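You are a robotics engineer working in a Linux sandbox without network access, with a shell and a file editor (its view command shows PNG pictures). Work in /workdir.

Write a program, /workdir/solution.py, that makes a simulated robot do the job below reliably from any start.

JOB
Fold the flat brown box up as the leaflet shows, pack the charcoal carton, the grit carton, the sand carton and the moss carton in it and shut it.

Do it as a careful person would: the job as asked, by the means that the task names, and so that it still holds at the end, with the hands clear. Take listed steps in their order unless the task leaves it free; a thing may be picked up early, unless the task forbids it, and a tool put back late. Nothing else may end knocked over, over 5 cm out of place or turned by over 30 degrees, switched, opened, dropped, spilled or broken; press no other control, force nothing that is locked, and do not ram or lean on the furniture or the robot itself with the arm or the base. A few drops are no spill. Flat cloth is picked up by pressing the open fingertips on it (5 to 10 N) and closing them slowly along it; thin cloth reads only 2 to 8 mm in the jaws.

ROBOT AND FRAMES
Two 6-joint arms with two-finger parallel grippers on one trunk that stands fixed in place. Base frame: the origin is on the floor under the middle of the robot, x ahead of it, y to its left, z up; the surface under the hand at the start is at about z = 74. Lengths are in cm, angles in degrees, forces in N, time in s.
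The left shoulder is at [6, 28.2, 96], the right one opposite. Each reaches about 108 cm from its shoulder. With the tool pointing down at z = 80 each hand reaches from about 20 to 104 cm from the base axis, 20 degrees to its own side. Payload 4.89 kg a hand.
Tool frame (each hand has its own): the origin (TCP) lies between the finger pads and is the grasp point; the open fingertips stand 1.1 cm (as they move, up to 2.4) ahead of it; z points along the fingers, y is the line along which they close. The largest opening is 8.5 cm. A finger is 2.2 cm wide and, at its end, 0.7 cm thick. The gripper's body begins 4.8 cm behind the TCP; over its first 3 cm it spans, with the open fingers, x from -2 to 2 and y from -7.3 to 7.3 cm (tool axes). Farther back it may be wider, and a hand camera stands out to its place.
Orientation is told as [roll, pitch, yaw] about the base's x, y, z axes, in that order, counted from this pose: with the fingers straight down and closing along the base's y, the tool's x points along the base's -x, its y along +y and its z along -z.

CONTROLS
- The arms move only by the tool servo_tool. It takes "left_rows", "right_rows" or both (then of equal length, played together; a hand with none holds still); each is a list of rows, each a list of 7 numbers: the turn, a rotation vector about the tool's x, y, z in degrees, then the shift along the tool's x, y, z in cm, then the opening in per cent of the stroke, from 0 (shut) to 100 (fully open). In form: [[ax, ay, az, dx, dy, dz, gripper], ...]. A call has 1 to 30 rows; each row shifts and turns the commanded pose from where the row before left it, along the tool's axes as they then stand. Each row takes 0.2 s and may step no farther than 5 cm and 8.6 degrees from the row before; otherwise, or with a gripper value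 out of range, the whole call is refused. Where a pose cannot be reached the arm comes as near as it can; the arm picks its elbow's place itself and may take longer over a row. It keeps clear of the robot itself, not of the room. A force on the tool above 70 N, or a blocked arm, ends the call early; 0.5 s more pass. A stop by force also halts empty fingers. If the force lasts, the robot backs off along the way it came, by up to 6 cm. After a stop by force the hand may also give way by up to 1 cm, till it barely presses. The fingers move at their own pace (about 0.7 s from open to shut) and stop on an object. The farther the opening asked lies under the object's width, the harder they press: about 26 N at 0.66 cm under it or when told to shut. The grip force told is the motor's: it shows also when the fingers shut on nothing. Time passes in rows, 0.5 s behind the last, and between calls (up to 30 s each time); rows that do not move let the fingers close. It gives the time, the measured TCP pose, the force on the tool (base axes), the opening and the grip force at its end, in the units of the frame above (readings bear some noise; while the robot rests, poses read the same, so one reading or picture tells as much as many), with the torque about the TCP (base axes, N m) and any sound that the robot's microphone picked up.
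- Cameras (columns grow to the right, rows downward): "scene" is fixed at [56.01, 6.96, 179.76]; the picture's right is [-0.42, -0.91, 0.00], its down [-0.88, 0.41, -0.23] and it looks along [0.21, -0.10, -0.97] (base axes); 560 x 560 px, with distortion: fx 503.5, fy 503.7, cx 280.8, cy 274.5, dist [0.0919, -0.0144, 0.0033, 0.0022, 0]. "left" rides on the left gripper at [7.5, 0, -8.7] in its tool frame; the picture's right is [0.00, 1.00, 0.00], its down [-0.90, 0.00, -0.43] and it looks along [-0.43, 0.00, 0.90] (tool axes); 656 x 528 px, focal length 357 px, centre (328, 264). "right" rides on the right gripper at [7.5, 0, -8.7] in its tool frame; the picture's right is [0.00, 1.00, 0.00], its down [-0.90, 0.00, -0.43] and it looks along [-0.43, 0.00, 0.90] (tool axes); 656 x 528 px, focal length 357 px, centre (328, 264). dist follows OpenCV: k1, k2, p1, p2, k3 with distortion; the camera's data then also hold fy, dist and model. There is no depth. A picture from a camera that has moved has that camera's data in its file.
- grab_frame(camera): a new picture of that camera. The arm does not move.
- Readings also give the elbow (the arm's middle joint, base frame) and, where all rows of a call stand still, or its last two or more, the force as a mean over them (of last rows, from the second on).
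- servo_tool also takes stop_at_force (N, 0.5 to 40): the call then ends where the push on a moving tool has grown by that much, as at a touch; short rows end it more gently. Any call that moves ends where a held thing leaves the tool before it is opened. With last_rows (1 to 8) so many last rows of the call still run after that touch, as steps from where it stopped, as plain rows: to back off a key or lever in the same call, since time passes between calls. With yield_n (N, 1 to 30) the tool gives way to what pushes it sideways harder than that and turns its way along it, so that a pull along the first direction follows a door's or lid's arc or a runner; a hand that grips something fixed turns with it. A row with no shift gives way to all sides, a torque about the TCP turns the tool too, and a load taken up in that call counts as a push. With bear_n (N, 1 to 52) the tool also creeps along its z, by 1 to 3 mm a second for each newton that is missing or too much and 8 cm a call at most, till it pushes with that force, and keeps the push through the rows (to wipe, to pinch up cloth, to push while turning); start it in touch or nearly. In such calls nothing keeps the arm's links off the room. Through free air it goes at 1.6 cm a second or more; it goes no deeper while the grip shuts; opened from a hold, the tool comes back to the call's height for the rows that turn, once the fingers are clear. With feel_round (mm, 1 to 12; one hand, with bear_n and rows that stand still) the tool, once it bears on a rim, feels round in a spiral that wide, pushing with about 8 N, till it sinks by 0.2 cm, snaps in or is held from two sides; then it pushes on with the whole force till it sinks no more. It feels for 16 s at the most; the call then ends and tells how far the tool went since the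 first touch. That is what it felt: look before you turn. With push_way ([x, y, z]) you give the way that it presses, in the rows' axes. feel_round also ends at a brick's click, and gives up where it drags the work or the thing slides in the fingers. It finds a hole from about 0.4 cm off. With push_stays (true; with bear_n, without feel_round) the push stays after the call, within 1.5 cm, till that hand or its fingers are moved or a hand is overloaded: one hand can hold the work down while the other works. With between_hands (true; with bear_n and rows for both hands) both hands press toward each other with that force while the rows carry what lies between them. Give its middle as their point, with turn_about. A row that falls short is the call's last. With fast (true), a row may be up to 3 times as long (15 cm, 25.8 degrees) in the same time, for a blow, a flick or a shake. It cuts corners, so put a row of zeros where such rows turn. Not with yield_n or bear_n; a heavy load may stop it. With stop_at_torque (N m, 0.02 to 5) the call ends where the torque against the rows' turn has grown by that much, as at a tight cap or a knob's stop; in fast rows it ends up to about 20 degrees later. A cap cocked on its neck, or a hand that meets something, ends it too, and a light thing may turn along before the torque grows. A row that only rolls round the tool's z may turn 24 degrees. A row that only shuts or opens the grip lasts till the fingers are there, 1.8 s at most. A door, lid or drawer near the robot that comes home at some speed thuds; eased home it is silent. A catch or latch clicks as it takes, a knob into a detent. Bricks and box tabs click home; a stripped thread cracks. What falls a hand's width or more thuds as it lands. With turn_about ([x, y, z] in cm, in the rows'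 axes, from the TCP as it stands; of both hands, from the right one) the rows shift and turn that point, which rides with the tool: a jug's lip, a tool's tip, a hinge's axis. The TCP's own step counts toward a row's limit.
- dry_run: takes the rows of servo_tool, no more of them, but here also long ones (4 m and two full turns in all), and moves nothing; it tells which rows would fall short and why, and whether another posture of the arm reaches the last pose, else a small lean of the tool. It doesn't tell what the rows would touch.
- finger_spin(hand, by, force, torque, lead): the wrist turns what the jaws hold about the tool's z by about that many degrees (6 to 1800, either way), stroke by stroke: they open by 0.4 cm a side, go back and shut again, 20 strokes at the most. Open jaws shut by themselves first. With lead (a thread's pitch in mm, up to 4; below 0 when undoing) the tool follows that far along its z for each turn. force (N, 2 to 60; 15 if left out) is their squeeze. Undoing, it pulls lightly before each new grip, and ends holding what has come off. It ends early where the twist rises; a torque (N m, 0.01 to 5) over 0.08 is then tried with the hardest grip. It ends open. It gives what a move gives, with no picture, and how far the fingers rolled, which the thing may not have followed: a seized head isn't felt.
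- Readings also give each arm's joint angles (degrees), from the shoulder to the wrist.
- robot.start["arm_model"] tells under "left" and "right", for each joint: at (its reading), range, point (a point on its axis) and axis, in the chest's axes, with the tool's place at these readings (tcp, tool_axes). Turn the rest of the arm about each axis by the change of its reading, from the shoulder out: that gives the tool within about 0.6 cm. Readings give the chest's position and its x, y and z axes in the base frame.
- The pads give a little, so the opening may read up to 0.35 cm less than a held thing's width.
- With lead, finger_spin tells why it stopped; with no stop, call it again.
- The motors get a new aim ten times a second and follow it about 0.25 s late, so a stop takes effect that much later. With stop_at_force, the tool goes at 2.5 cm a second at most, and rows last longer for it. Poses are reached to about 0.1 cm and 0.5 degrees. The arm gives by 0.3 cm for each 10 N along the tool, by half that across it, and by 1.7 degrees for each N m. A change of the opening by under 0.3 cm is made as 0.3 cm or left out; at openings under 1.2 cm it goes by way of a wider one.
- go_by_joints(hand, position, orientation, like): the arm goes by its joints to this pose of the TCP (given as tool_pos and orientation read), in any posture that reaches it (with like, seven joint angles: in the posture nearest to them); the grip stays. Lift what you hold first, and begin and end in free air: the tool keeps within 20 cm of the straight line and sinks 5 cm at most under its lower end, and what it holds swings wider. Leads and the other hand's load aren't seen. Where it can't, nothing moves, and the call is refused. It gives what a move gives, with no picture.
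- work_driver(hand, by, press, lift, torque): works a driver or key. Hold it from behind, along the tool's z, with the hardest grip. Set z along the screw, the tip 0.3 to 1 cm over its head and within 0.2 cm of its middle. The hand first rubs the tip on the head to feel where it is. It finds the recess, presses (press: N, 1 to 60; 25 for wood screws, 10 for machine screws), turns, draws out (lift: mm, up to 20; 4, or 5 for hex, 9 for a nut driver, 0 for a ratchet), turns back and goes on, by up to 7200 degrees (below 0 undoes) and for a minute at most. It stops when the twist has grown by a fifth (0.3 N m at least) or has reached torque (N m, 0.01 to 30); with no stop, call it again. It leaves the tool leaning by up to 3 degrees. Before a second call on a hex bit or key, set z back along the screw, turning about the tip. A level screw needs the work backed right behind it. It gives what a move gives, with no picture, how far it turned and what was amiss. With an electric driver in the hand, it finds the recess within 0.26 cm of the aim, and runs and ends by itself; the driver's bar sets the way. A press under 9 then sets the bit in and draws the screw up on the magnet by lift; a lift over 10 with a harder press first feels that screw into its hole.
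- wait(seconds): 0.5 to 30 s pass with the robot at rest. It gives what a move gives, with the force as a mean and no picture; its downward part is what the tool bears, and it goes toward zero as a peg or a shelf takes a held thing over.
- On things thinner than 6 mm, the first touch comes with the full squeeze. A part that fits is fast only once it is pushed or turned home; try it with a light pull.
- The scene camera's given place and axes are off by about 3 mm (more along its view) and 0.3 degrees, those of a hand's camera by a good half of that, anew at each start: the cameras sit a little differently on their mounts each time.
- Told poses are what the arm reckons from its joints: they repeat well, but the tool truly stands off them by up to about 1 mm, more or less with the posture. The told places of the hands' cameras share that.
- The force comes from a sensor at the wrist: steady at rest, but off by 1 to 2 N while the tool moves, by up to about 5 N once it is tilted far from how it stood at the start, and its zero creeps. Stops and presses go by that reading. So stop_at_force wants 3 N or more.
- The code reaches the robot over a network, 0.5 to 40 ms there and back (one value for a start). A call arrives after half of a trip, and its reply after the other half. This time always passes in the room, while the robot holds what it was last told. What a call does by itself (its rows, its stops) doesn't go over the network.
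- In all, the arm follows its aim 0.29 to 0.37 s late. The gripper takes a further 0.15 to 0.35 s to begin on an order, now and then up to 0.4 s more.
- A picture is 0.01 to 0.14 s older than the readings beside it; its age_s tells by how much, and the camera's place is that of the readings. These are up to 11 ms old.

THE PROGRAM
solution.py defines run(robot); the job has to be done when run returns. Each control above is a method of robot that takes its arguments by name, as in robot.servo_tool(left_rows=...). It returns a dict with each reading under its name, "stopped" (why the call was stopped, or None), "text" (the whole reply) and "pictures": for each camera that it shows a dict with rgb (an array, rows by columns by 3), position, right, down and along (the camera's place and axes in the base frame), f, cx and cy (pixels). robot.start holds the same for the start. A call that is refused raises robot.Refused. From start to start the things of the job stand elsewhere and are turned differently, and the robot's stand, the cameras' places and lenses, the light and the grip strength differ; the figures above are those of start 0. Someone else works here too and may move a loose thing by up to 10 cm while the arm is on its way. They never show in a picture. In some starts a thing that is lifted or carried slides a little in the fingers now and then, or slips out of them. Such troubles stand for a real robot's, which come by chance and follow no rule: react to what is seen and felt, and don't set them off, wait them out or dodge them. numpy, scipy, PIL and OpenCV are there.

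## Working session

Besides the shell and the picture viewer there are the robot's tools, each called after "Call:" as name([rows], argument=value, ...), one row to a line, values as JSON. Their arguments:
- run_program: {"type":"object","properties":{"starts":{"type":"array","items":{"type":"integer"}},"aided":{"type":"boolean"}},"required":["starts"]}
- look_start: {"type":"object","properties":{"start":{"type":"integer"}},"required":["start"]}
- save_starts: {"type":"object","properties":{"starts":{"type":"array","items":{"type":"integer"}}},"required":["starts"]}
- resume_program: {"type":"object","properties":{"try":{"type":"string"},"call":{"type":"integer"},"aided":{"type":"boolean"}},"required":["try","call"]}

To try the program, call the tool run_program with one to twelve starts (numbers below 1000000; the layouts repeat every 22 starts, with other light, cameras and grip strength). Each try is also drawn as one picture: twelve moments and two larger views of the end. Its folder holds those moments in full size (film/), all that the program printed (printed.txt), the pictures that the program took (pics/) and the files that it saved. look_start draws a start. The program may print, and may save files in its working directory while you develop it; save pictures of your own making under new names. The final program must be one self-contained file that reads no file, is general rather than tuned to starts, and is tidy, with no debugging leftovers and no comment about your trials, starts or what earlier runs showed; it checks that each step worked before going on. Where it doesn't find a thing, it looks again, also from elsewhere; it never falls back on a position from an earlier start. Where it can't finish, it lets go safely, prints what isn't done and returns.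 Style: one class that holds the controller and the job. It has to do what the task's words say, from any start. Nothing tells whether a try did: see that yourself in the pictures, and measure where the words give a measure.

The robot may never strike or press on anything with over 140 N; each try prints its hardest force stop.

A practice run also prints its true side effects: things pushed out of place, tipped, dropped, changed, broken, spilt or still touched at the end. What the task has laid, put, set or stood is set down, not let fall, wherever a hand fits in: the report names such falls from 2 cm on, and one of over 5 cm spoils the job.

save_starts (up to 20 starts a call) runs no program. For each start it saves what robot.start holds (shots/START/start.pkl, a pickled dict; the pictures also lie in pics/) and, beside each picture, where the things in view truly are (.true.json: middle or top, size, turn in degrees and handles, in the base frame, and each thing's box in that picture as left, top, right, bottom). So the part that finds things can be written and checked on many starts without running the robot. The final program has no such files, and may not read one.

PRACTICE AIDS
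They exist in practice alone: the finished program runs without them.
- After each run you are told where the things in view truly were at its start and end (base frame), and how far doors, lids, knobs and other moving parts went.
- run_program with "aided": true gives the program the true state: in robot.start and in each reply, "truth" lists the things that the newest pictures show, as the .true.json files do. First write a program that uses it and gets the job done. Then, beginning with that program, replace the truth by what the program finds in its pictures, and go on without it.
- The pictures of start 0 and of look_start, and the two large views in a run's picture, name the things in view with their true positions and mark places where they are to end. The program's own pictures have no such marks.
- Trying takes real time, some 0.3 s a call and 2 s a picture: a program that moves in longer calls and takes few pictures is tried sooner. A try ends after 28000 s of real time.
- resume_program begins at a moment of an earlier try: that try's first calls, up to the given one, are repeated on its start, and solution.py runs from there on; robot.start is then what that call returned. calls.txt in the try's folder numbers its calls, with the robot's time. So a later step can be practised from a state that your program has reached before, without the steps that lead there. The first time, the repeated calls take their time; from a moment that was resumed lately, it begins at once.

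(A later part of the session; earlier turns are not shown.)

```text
truly, at the start (base frame, cm): flat brown box middle [75.6, -23.9, 74.1], turned -152.0 degrees; charcoal carton middle [76.5, 4.8, 75.0], turned 45.0 degrees; flat brown box inside top [75.6, -24.0, 74.3], turned -152.0 degrees; grit carton middle [89.1, 4.7, 75.0], turned -86.0 degrees; sand carton middle [76.5, 17.3, 75.0], turned 6.0 degrees; moss carton middle [97.2, -4.0, 75.0], turned 22.0 degrees; flat brown box right back ear middle [70.9, -39.1, 74.1], turned to 0.0 degrees (shut 90.0, open 0.0); flat brown box right side middle [65.6, -29.2, 74.1], turned to 0.0 degrees (shut 90.0, open 0.0); flat brown box back wall middle [80.9, -33.9, 74.1], turned to -0.0 degrees (shut 90.0, open 0.0); flat brown box right lid wing middle [77.1, -48.5, 74.1], turned to 0.0 degrees (shut 90.0, open 0.0); finial middle [68.2, 28.0, 75.4], turned -90.0 degrees; finial middle [68.2, 23.4, 75.4], turned -90.0 degrees; flat brown box right front ear middle [60.3, -19.3, 74.1], turned to -0.0 degrees (shut 90.0, open 0.0); flat brown box lid middle [86.0, -43.4, 74.1], turned to 0.0 degrees (shut 90.0, open 0.0); finial middle [72.8, 28.0, 75.4], turned -90.0 degrees; finial middle [72.8, 23.4, 75.4], turned -90.0 degrees
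truly, at the end (base frame, cm): flat brown box middle [69.7, -13.6, 74.1], turned -176.0 degrees; flat brown box lid middle [69.7, -14.4, 79.6], turned to 91.3 degrees (shut 90.0, open 0.0); flat brown box wall top middle [69.2, -5.3, 79.5], turned to 87.6 degrees (shut 90.0, open 0.0); flat brown box right lid wing middle [61.5, -14.5, 77.6], turned to 89.6 degrees (shut 90.0, open 0.0); flat brown box right side middle [61.1, -14.2, 76.8], turned to 90.1 degrees (shut 90.0, open 0.0); flat brown box lid flap middle [69.2, -6.1, 77.6], turned to 88.3 degrees (shut 90.0, open 0.0); flat brown box back wall middle [70.2, -22.4, 76.8], turned to 87.5 degrees (shut 90.0, open 0.0); flat brown box right back ear middle [64.5, -22.3, 76.8], turned to 89.5 degrees (shut 90.0, open 0.0); flat brown box left lid wing middle [77.9, -13.5, 77.6], turned to 90.5 degrees (shut 90.0, open 0.0); flat brown box inner wall middle [69.2, -5.7, 76.9], turned to 91.6 degrees (shut 90.0, open 0.0); flat brown box front wall middle [69.1, -5.0, 76.8], turned to 89.5 degrees (shut 90.0, open 0.0); flat brown box right front ear middle [63.5, -5.7, 76.8], turned to 89.6 degrees (shut 90.0, open 0.0); flat brown box left side middle [78.3, -13.1, 76.8], turned to 90.1 degrees (shut 90.0, open 0.0)
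truly, parts that move: flat brown box right back ear turns from 90 (shut) to 0 (open) degrees: 0 at the start, -78.8 to 165.6 on the way, 89.5 at the end; flat brown box right side turns from 90 (shut) to 0 (open) degrees: 0 at the start, -0.3 to 161.3 on the way, 90.1 at the end; flat brown box back wall turns from 90 (shut) to 0 (open) degrees: -0 at the start, -0.2 to 91.1 on the way, 87.5 at the end; flat brown box right lid wing turns from 90 (shut) to 0 (open) degrees: 0 at the start, 0 to 166.7 on the way, 89.6 at the end; flat brown box right front ear turns from 90 (shut) to 0 (open) degrees: -0 at the start, -78.9 to 167 on the way, 89.6 at the end; flat brown box lid turns from 90 (shut) to 0 (open) degrees: 0 at the start, -2.1 to 91.9 on the way, 91.3 at the end; flat brown box inner wall turns from 90 (shut) to 0 (open) degrees: -0 at the start, -0.5 to 109.4 on the way, 91.6 at the end; flat brown box wall top turns from 90 (shut) to 0 (open) degrees: -0 at the start, -0 to 97.7 on the way, 87.6 at the end
The box is folded, packed and shut.

start 1135: the program ran to its end; ended at 473 s after 218 calls; force stops 0; side effects: none; picture: runs/084_start1135/film.png
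truly, at the start (base frame, cm): flat brown box middle [79.4, -14.2, 74.1], turned -149.0 degrees; charcoal carton middle [89.1, 8.3, 75.0], turned 163.0 degrees; flat brown box inside top [79.4, -14.3, 74.3], turned -149.0 degrees; grit carton middle [89.1, 20.2, 75.0], turned 18.0 degrees; sand carton middle [100.5, 17.3, 75.0], turned 0.0 degrees; moss carton middle [71.9, 21.4, 75.0], turned -76.0 degrees; corner post middle [81.8, 36.5, 81.9], turned -90.0 degrees; finial middle [68.2, 38.0, 75.4], turned -90.0 degrees; finial middle [68.2, 33.4, 75.4], turned -90.0 degrees; finial middle [72.8, 38.0, 75.4], turned -90.0 degrees; finial middle [72.8, 33.4, 75.4], turned -90.0 degrees; flat brown box right front ear middle [63.9, -10.2, 74.1], turned to -0.0 degrees (shut 90.0, open 0.0); corner post middle [86.4, 36.5, 81.9], turned -90.0 degrees; flat brown box right side middle [69.6, -19.9, 74.1], turned to -0.0 degrees (shut 90.0, open 0.0); top frame middle [72.2, 52.2, 74.5], turned -90.0 degrees; corner post middle [91.0, 36.5, 81.9], turned -90.0 degrees
truly, at the end (base frame, cm): flat brown box middle [70.2, -7.4, 74.1], turned -180.0 degrees; moss carton middle [66.8, -4.2, 75.3], turned -89.0 degrees; flat brown box lid middle [70.2, -8.1, 79.6], turned to 91.6 degrees (shut 90.0, open 0.0); flat brown box wall top middle [70.1, 1.0, 79.5], turned to 87.5 degrees (shut 90.0, open 0.0); flat brown box right lid wing middle [62.0, -7.8, 77.5], turned to 90.6 degrees (shut 90.0, open 0.0); flat brown box right side middle [61.5, -7.5, 76.8], turned to 90.2 degrees (shut 90.0, open 0.0); flat brown box lid flap middle [70.1, 0.1, 77.5], turned to 88.1 degrees (shut 90.0, open 0.0); flat brown box back wall middle [70.2, -16.2, 76.8], turned to 87.5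 degrees (shut 90.0, open 0.0); flat brown box right back ear middle [64.5, -15.8, 76.8], turned to 89.5 degrees (shut 90.0, open 0.0); flat brown box left lid wing middle [78.3, -7.7, 77.5], turned to 90.7 degrees (shut 90.0, open 0.0); flat brown box inner wall middle [70.1, 0.6, 76.9], turned to 91.7 degrees (shut 90.0, open 0.0); flat brown box front wall middle [70.1, 1.3, 76.8], turned to 89.5 degrees (shut 90.0, open 0.0); flat brown box right front ear middle [64.4, 0.9, 76.8], turned to 89.6 degrees (shut 90.0, open 0.0); flat brown box left side middle [78.8, -7.3, 76.8], turned to 90.3 degrees (shut 90.0, open 0.0)
truly, parts that move: flat brown box right front ear turns from 90 (shut) to 0 (open) degrees: -0 at the start, -44 to 164.7 on the way, 89.6 at the end; flat brown box right side turns from 90 (shut) to 0 (open) degrees: -0 at the start, -0.2 to 161.2 on the way, 90.2 at the end; flat brown box right back ear turns from 90 (shut) to 0 (open) degrees: 0 at the start, -78.8 to 165 on the way, 89.5 at the end; flat brown box right lid wing turns from 90 (shut) to 0 (open) degrees: 0 at the start, 0 to 168.4 on the way, 90.6 at the end; flat brown box inner wall turns from 90 (shut) to 0 (open) degrees: -0 at the start, -0.7 to 109.8 on the way, 91.7 at the end; flat brown box wall top turns from 90 (shut) to 0 (open) degrees: -0 at the start, -0 to 98.1 on the way, 87.5 at the end; flat brown box left front ear turns from 90 (shut) to 0 (open) degrees: -0 at the start, -78.8 to 165.9 on the way, 89.6 at the end; flat brown box front wall turns from 90 (shut) to 0 (open) degrees: -0 at the start, -0 to 90.5 on the way, 89.5 at the end
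The box is folded, packed and shut.

start 1136: the program ran to its end; ended at 491 s after 230 calls; force stops 0; side effects: none; picture: runs/084_start1136/film.png
truly, at the start (base frame, cm): flat brown box middle [79.9, -12.8, 74.1], turned 163.0 degrees; charcoal carton middle [65.7, 5.0, 75.0], turned -163.0 degrees; flat brown box inside top [79.9, -13.0, 74.3], turned 163.0 degrees; grit carton middle [65.9, 15.1, 75.0], turned -28.0 degrees; sand carton middle [82.9, 14.9, 75.0], turned 45.0 degrees; moss carton middle [95.4, 14.9, 75.0], turned 51.0 degrees; flat brown box right lid wing middle [63.5, -31.2, 74.1], turned to 0.0 degrees (shut 90.0, open 0.0); finial middle [68.2, 33.4, 75.4], turned -90.0 degrees; flat brown box lid middle [73.4, -33.9, 74.1], turned to 0.0 degrees (shut 90.0, open 0.0); flat brown box right back ear middle [65.8, -20.2, 74.1], turned to 0.0 degrees (shut 90.0, open 0.0); flat brown box lid flap middle [70.3, -43.8, 74.1], turned to 0.0 degrees (shut 90.0, open 0.0); finial middle [68.2, 38.0, 75.4], turned -90.0 degrees; finial middle [72.8, 33.4, 75.4], turned -90.0 degrees; flat brown box back wall middle [76.6, -23.6, 74.1], turned to -0.0 degrees (shut 90.0, open 0.0); finial middle [72.8, 38.0, 75.4], turned -90.0 degrees; flat brown box left lid wing middle [83.1, -37.3, 74.1], turned to 0.0 degrees (shut 90.0, open 0.0)
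truly, at the end (base frame, cm): flat brown box middle [69.6, -5.9, 74.1], turned 180.0 degrees; flat brown box lid middle [69.6, -6.7, 79.6], turned to 91.1 degrees (shut 90.0, open 0.0); flat brown box wall top middle [69.7, 2.4, 79.5], turned to 86.0 degrees (shut 90.0, open 0.0); flat brown box right lid wing middle [61.4, -6.2, 77.6], turned to 90.6 degrees (shut 90.0, open 0.0); flat brown box right side middle [61.0, -5.9, 76.8], turned to 89.8 degrees (shut 90.0, open 0.0); flat brown box lid flap middle [69.7, 1.6, 77.6], turned to 88.4 degrees (shut 90.0, open 0.0); flat brown box back wall middle [69.6, -14.7, 76.8], turned to 87.5 degrees (shut 90.0, open 0.0); flat brown box right back ear middle [63.9, -14.2, 76.8], turned to 89.5 degrees (shut 90.0, open 0.0); flat brown box left lid wing middle [77.8, -6.3, 77.6], turned to 91.7 degrees (shut 90.0, open 0.0); flat brown box inner wall middle [69.7, 2.0, 76.9], turned to 93.2 degrees (shut 90.0, open 0.0); flat brown box front wall middle [69.7, 2.8, 76.8], turned to 89.5 degrees (shut 90.0, open 0.0); flat brown box right front ear middle [63.9, 2.4, 76.8], turned to 89.6 degrees (shut 90.0, open 0.0); flat brown box left side middle [78.3, -6.0, 76.8], turned to 90.1 degrees (shut 90.0, open 0.0)
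truly, parts that move: flat brown box right lid wing turns from 90 (shut) to 0 (open) degrees: 0 at the start, 0 to 168.5 on the way, 90.6 at the end; flat brown box lid turns from 90 (shut) to 0 (open) degrees: 0 at the start, -2.2 to 91.7 on the way, 91.1 at the end; flat brown box right back ear turns from 90 (shut) to 0 (open) degrees: 0 at the start, -78.9 to 165.4 on the way, 89.5 at the end; flat brown box lid flap turns from 90 (shut) to 0 (open) degrees: 0 at the start, 0 to 154.6 on the way, 88.4 at the end; flat brown box back wall turns from 90 (shut) to 0 (open) degrees: -0 at the start, -0.4 to 90.7 on the way, 87.5 at the end; flat brown box left lid wing turns from 90 (shut) to 0 (open) degrees: 0 at the start, 0 to 170.4 on the way, 91.7 at the end; flat brown box right front ear turns from 90 (shut) to 0 (open) degrees: -0 at the start, -78.9 to 164.3 on the way, 89.6 at the end; flat brown box inner wall turns from 90 (shut) to 0 (open) degrees: -0 at the start, -0 to 110.4 on the way, 93.2 at the end
The box is folded, packed and shut.

start 1142: the program ran to its end; ended at 489 s after 231 calls; force stops 0; side effects: none; picture: runs/084_start1142/film.png
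truly, at the start (base frame, cm): flat brown box middle [75.9, -31.0, 74.2], turned -177.0 degrees; charcoal carton middle [63.8, -2.9, 75.0], turned -47.0 degrees; flat brown box inside top [75.9, -31.1, 74.3], turned -177.0 degrees; grit carton middle [82.0, 2.2, 75.0], turned 167.0 degrees; sand carton middle [72.8, 3.0, 75.0], turned 132.0 degrees; moss carton middle [91.8, 7.9, 75.0], turned -104.0 degrees; flat brown box right back ear middle [65.2, -42.8, 74.2], turned to -0.0 degrees (shut 90.0, open 0.0); flat brown box right side middle [64.6, -31.6, 74.2], turned to -0.0 degrees (shut 90.0, open 0.0); flat brown box back wall middle [76.5, -42.3, 74.2], turned to -0.1 degrees (shut 90.0, open 0.0); flat brown box right lid wing middle [66.9, -54.0, 74.1], turned to -0.0 degrees (shut 90.0, open 0.0); flat brown box right front ear middle [63.9, -20.4, 74.2], turned to 0.0 degrees (shut 90.0, open 0.0); flat brown box lid middle [77.1, -53.1, 74.1], turned to 0.1 degrees (shut 90.0, open 0.0); flat brown box front wall middle [75.2, -19.7, 74.2], turned to 0.0 degrees (shut 90.0, open 0.0); flat brown box left back ear middle [87.8, -41.6, 74.2], turned to -0.0 degrees (shut 90.0, open 0.0); flat brown box wall top middle [75.0, -16.7, 74.2], turned to -0.0 degrees (shut 90.0, open 0.0); flat brown box left side middle [87.2, -30.3, 74.2], turned to -0.0 degrees (shut 90.0, open 0.0)
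truly, at the end (base frame, cm): flat brown box middle [69.4, -13.3, 74.1], turned -177.0 degrees; moss carton middle [65.8, -10.1, 75.3], turned -87.0 degrees; flat brown box lid middle [69.5, -14.0, 79.6], turned to 91.1 degrees (shut 90.0, open 0.0); flat brown box wall top middle [69.0, -5.0, 79.5], turned to 87.6 degrees (shut 90.0, open 0.0); flat brown box right lid wing middle [61.3, -14.1, 77.6], turned to 89.8 degrees (shut 90.0, open 0.0); flat brown box right side middle [60.8, -13.7, 76.8], turned to 89.9 degrees (shut 90.0, open 0.0); flat brown box lid flap middle [69.1, -5.8, 77.6], turned to 88.5 degrees (shut 90.0, open 0.0); flat brown box back wall middle [69.9, -22.1, 76.8], turned to 87.5 degrees (shut 90.0, open 0.0); flat brown box right back ear middle [64.2, -21.9, 76.8], turned to 89.5 degrees (shut 90.0, open 0.0); flat brown box left lid wing middle [77.6, -13.2, 77.6], turned to 91.0 degrees (shut 90.0, open 0.0); flat brown box inner wall middle [69.0, -5.3, 76.9], turned to 91.7 degrees (shut 90.0, open 0.0); flat brown box front wall middle [69.0, -4.6, 76.8], turned to 89.5 degrees (shut 90.0, open 0.0); flat brown box right front ear middle [63.3, -5.3, 76.8], turned to 89.6 degrees (shut 90.0, open 0.0); flat brown box left side middle [78.1, -12.9, 76.8], turned to 90.1 degrees (shut 90.0, open 0.0)
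truly, parts that move: flat brown box right back ear turns from 90 (shut) to 0 (open) degrees: -0 at the start, -78.7 to 166 on the way, 89.5 at the end; flat brown box right side turns from 90 (shut) to 0 (open) degrees: -0 at the start, -0.3 to 161.1 on the way, 89.9 at the end; flat brown box back wall turns from 90 (shut) to 0 (open) degrees: -0.1 at the start, -0.2 to 91 on the way, 87.5 at the end; flat brown box right lid wing turns from 90 (shut) to 0 (open) degrees: -0 at the start, -0 to 167.5 on the way, 89.8 at the end; flat brown box right front ear turns from 90 (shut) to 0 (open) degrees: 0 at the start, -78.7 to 166.2 on the way, 89.6 at the end; flat brown box lid turns from 90 (shut) to 0 (open) degrees: 0.1 at the start, -2.1 to 91.5 on the way, 91.1 at the end; flat brown box front wall turns from 90 (shut) to 0 (open) degrees: 0 at the start, -0.1 to 90.5 on the way, 89.5 at the end; flat brown box left back ear turns from 90 (shut) to 0 (open) degrees: -0 at the start, -78.9 to 166.3 on the way, 88.2 at the end
The box is folded, packed and shut.

start 1143: the program ran to its end; ended at 497 s after 232 calls; force stops 0; side effects: none; picture: runs/084_start1143/film.png
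truly, at the start (base frame, cm): flat brown box middle [81.3, -23.6, 74.1], turned 179.0 degrees; charcoal carton middle [81.1, 16.0, 75.0], turned -110.0 degrees; flat brown box inside top [81.3, -23.7, 74.3], turned 179.0 degrees; grit carton middle [74.2, 5.7, 75.0], turned 140.0 degrees; sand carton middle [101.5, 10.6, 75.0], turned 119.0 degrees; moss carton middle [88.4, 5.2, 75.0], turned -83.0 degrees; corner post middle [81.8, 31.5, 81.9], turned -90.0 degrees; finial middle [68.2, 28.4, 75.4], turned -90.0 degrees; finial middle [68.2, 33.0, 75.4], turned -90.0 degrees; finial middle [72.8, 28.4, 75.4], turned -90.0 degrees; finial middle [72.8, 33.0, 75.4], turned -90.0 degrees; corner post middle [86.4, 31.5, 81.9], turned -90.0 degrees; corner post middle [91.0, 31.5, 81.9], turned -90.0 degrees; top frame middle [72.2, 47.2, 74.5], turned -90.0 degrees; flat brown box right side middle [70.0, -23.4, 74.1], turned to -0.0 degrees (shut 90.0, open 0.0); post holder middle [88.7, 31.5, 75.1], turned -90.0 degrees
truly, at the end (base frame, cm): flat brown box middle [70.0, -13.6, 74.1], turned -176.0 degrees; flat brown box lid middle [70.0, -14.3, 79.7], turned to 90.9 degrees (shut 90.0, open 0.0); flat brown box wall top middle [69.4, -5.2, 79.5], turned to 87.9 degrees (shut 90.0, open 0.0); flat brown box right lid wing middle [61.8, -14.5, 77.6], turned to 89.4 degrees (shut 90.0, open 0.0); flat brown box right side middle [61.3, -14.2, 76.8], turned to 89.9 degrees (shut 90.0, open 0.0); flat brown box lid flap middle [69.4, -6.1, 77.7], turned to 88.6 degrees (shut 90.0, open 0.0); flat brown box back wall middle [70.6, -22.3, 76.8], turned to 87.5 degrees (shut 90.0, open 0.0); flat brown box right back ear middle [64.8, -22.3, 76.8], turned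 to 89.5 degrees (shut 90.0, open 0.0); flat brown box left lid wing middle [78.2, -13.3, 77.6], turned to 90.2 degrees (shut 90.0, open 0.0); flat brown box inner wall middle [69.4, -5.6, 76.9], turned to 91.3 degrees (shut 90.0, open 0.0); flat brown box front wall middle [69.4, -4.9, 76.8], turned to 89.5 degrees (shut 90.0, open 0.0); flat brown box right front ear middle [63.7, -5.7, 76.8], turned to 89.6 degrees (shut 90.0, open 0.0); flat brown box left side middle [78.6, -13.0, 76.8], turned to 90.3 degrees (shut 90.0, open 0.0); leaflet middle [110.0, -29.6, 87.3], turned -87.0 degrees
truly, parts that move: flat brown box right side turns from 90 (shut) to 0 (open) degrees: -0 at the start, -0.3 to 161.4 on the way, 89.9 at the end; flat brown box right back ear turns from 90 (shut) to 0 (open) degrees: 0 at the start, -78.9 to 165.7 on the way, 89.5 at the end; flat brown box back wall turns from 90 (shut) to 0 (open) degrees: -0 at the start, -0.6 to 90.7 on the way, 87.5 at the end; flat brown box right lid wing turns from 90 (shut) to 0 (open) degrees: 0 at the start, 0 to 166.7 on the way, 89.4 at the end; flat brown box lid turns from 90 (shut) to 0 (open) degrees: 0 at the start, -2.1 to 91.3 on the way, 90.9 at the end; flat brown box right front ear turns from 90 (shut) to 0 (open) degrees: -0 at the start, -78.9 to 165.9 on the way, 89.6 at the end; flat brown box inner wall turns from 90 (shut) to 0 (open) degrees: -0 at the start, -0 to 109 on the way, 91.3 at the end; flat brown box wall top turns from 90 (shut) to 0 (open) degrees: -0 at the start, -0 to 97.9 on the way, 87.9 at the end
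The box is folded, packed and shut.

start 1141: the program ran to its end; ended at 513 s after 246 calls; force stops 0; side effects: none; picture: runs/084_start1141/film.png
truly, at the start (base frame, cm): flat brown box middle [84.6, -5.8, 74.2], turned 158.0 degrees; charcoal carton middle [64.1, 4.2, 75.0], turned 83.0 degrees; flat brown box inside top [84.6, -6.0, 74.3], turned 158.0 degrees; grit carton middle [76.2, 22.7, 75.0], turned -15.0 degrees; sand carton middle [93.7, 24.8, 75.0], turned 40.0 degrees; moss carton middle [66.7, 25.7, 75.0], turned -156.0 degrees; flat brown box right lid wing middle [66.9, -22.9, 74.1], turned to -0.0 degrees (shut 90.0, open 0.0); flat brown box right back ear middle [70.0, -12.1, 74.2], turned to -0.0 degrees (shut 90.0, open 0.0); flat brown box lid middle [76.5, -26.4, 74.1], turned to 0.1 degrees (shut 90.0, open 0.0); flat brown box lid flap middle [72.7, -36.0, 74.1], turned to -0.0 degrees (shut 90.0, open 0.0); flat brown box back wall middle [80.5, -16.3, 74.2], turned to -0.1 degrees (shut 90.0, open 0.0); finial middle [68.2, 43.4, 75.4], turned -90.0 degrees; flat brown box right side middle [74.1, -1.7, 74.2], turned to -0.0 degrees (shut 90.0, open 0.0); flat brown box left lid wing middle [86.0, -30.5, 74.1], turned to -0.0 degrees (shut 90.0, open 0.0); finial middle [68.2, 48.0, 75.4], turned -90.0 degrees; finial middle [72.8, 43.4, 75.4], turned -90.0 degrees
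truly, at the end (base frame, cm): flat brown box middle [69.9, 1.0, 74.1], turned -180.0 degrees; flat brown box lid middle [69.9, 0.3, 79.6], turned to 91.5 degrees (shut 90.0, open 0.0); flat brown box wall top middle [69.9, 9.3, 79.5], turned to 88.0 degrees (shut 90.0, open 0.0); flat brown box right lid wing middle [61.7, 0.6, 77.5], turned to 88.5 degrees (shut 90.0, open 0.0); flat brown box right side middle [61.2, 1.0, 76.8], turned to 89.6 degrees (shut 90.0, open 0.0); flat brown box lid flap middle [69.9, 8.5, 77.5], turned to 88.1 degrees (shut 90.0, open 0.0); flat brown box back wall middle [69.9, -7.8, 76.8], turned to 87.5 degrees (shut 90.0, open 0.0); flat brown box right back ear middle [64.2, -7.4, 76.8], turned to 89.5 degrees (shut 90.0, open 0.0); flat brown box left lid wing middle [78.1, 0.7, 77.5], turned to 90.8 degrees (shut 90.0, open 0.0); flat brown box inner wall middle [69.9, 9.0, 76.9], turned to 91.2 degrees (shut 90.0, open 0.0); flat brown box front wall middle [69.9, 9.7, 76.8], turned to 89.5 degrees (shut 90.0, open 0.0); flat brown box right front ear middle [64.2, 9.3, 76.8], turned to 89.6 degrees (shut 90.0, open 0.0); flat brown box left side middle [78.6, 1.0, 76.8], turned to 89.8 degrees (shut 90.0, open 0.0)
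truly, parts that move: flat brown box right lid wing turns from 90 (shut) to 0 (open) degrees: -0 at the start, -0 to 164.9 on the way, 88.5 at the end; flat brown box right back ear turns from 90 (shut) to 0 (open) degrees: -0 at the start, -78.9 to 164.6 on the way, 89.5 at the end; flat brown box lid turns from 90 (shut) to 0 (open) degrees: 0.1 at the start, -2.7 to 91.9 on the way, 91.5 at the end; flat brown box lid flap turns from 90 (shut) to 0 (open) degrees: -0 at the start, -0 to 151.5 on the way, 88.1 at the end; flat brown box back wall turns from 90 (shut) to 0 (open) degrees: -0.1 at the start, -0.3 to 91.2 on the way, 87.5 at the end; flat brown box right side turns from 90 (shut) to 0 (open) degrees: -0 at the start, -0.3 to 161.2 on the way, 89.6 at the end; flat brown box left lid wing turns from 90 (shut) to 0 (open) degrees: -0 at the start, -0 to 169 on the way, 90.8 at the end; flat brown box right front ear turns from 90 (shut) to 0 (open) degrees: 0 at the start, -78.9 to 165 on the way, 89.6 at the end
The box is folded, packed and shut.
```

```bash
cd /workdir/dev; cat > t.py <<'E'
import glob,cv2,numpy as np
A,B=[],[]
for r in sorted(glob.glob('../runs/084_*')):
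    L=sorted(glob.glob(r+'/pics/*_left.png'))
    for out,f in ((A,L[-3]),(B,L[-2])):
        im=cv2.imread(f);im=cv2.resize(im[:400,:520],(390,300),interpolation=cv2.INTER_AREA)
        cv2.putText(im,r[-4:],(300,290),0,.8,(0,0,255),2);out.append(im)
for n,I in (('a.png',A),('b.png',B)): cv2.imwrite(n,np.vstack([np.hstack(I[i:i+4]) for i in (0,4,8)]))
E
python t.py; cmp ../solution.py ../runs/084_start1133/solution.py && echo same; grep -il "slip\|thud\|left the tool" ../runs/084_*/calls.txt; head -5 ../runs/084_start1129/calls.txt | cut -c1-250; for r in ../runs/084_*; do echo $r $(ls $r/pics/*.png | wc -l) $(cat $r/printed.txt); done
```

```text
same
1 2.7 s servo_tool
2 2.8 s grab_frame
3 2.9 s grab_frame
4 3.0 s grab_frame
5 9.1 s servo_tool
../runs/084_start1127 57 The box is folded, packed and shut.
../runs/084_start1129 71 The box is folded, packed and shut.
../runs/084_start1130 51 The box is folded, packed and shut.
../runs/084_start1131 58 The box is folded, packed and shut.
../runs/084_start1132 52 The box is folded, packed and shut.
../runs/084_start1133 72 The box is folded, packed and shut.
../runs/084_start1134 57 The box is folded, packed and shut.
../runs/084_start1135 51 The box is folded, packed and shut.
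../runs/084_start1136 55 The box is folded, packed and shut.
../runs/084_start1141 62 The box is folded, packed and shut.
../runs/084_start1142 54 The box is folded, packed and shut.
../runs/084_start1143 54 The box is folded, packed and shut.
```

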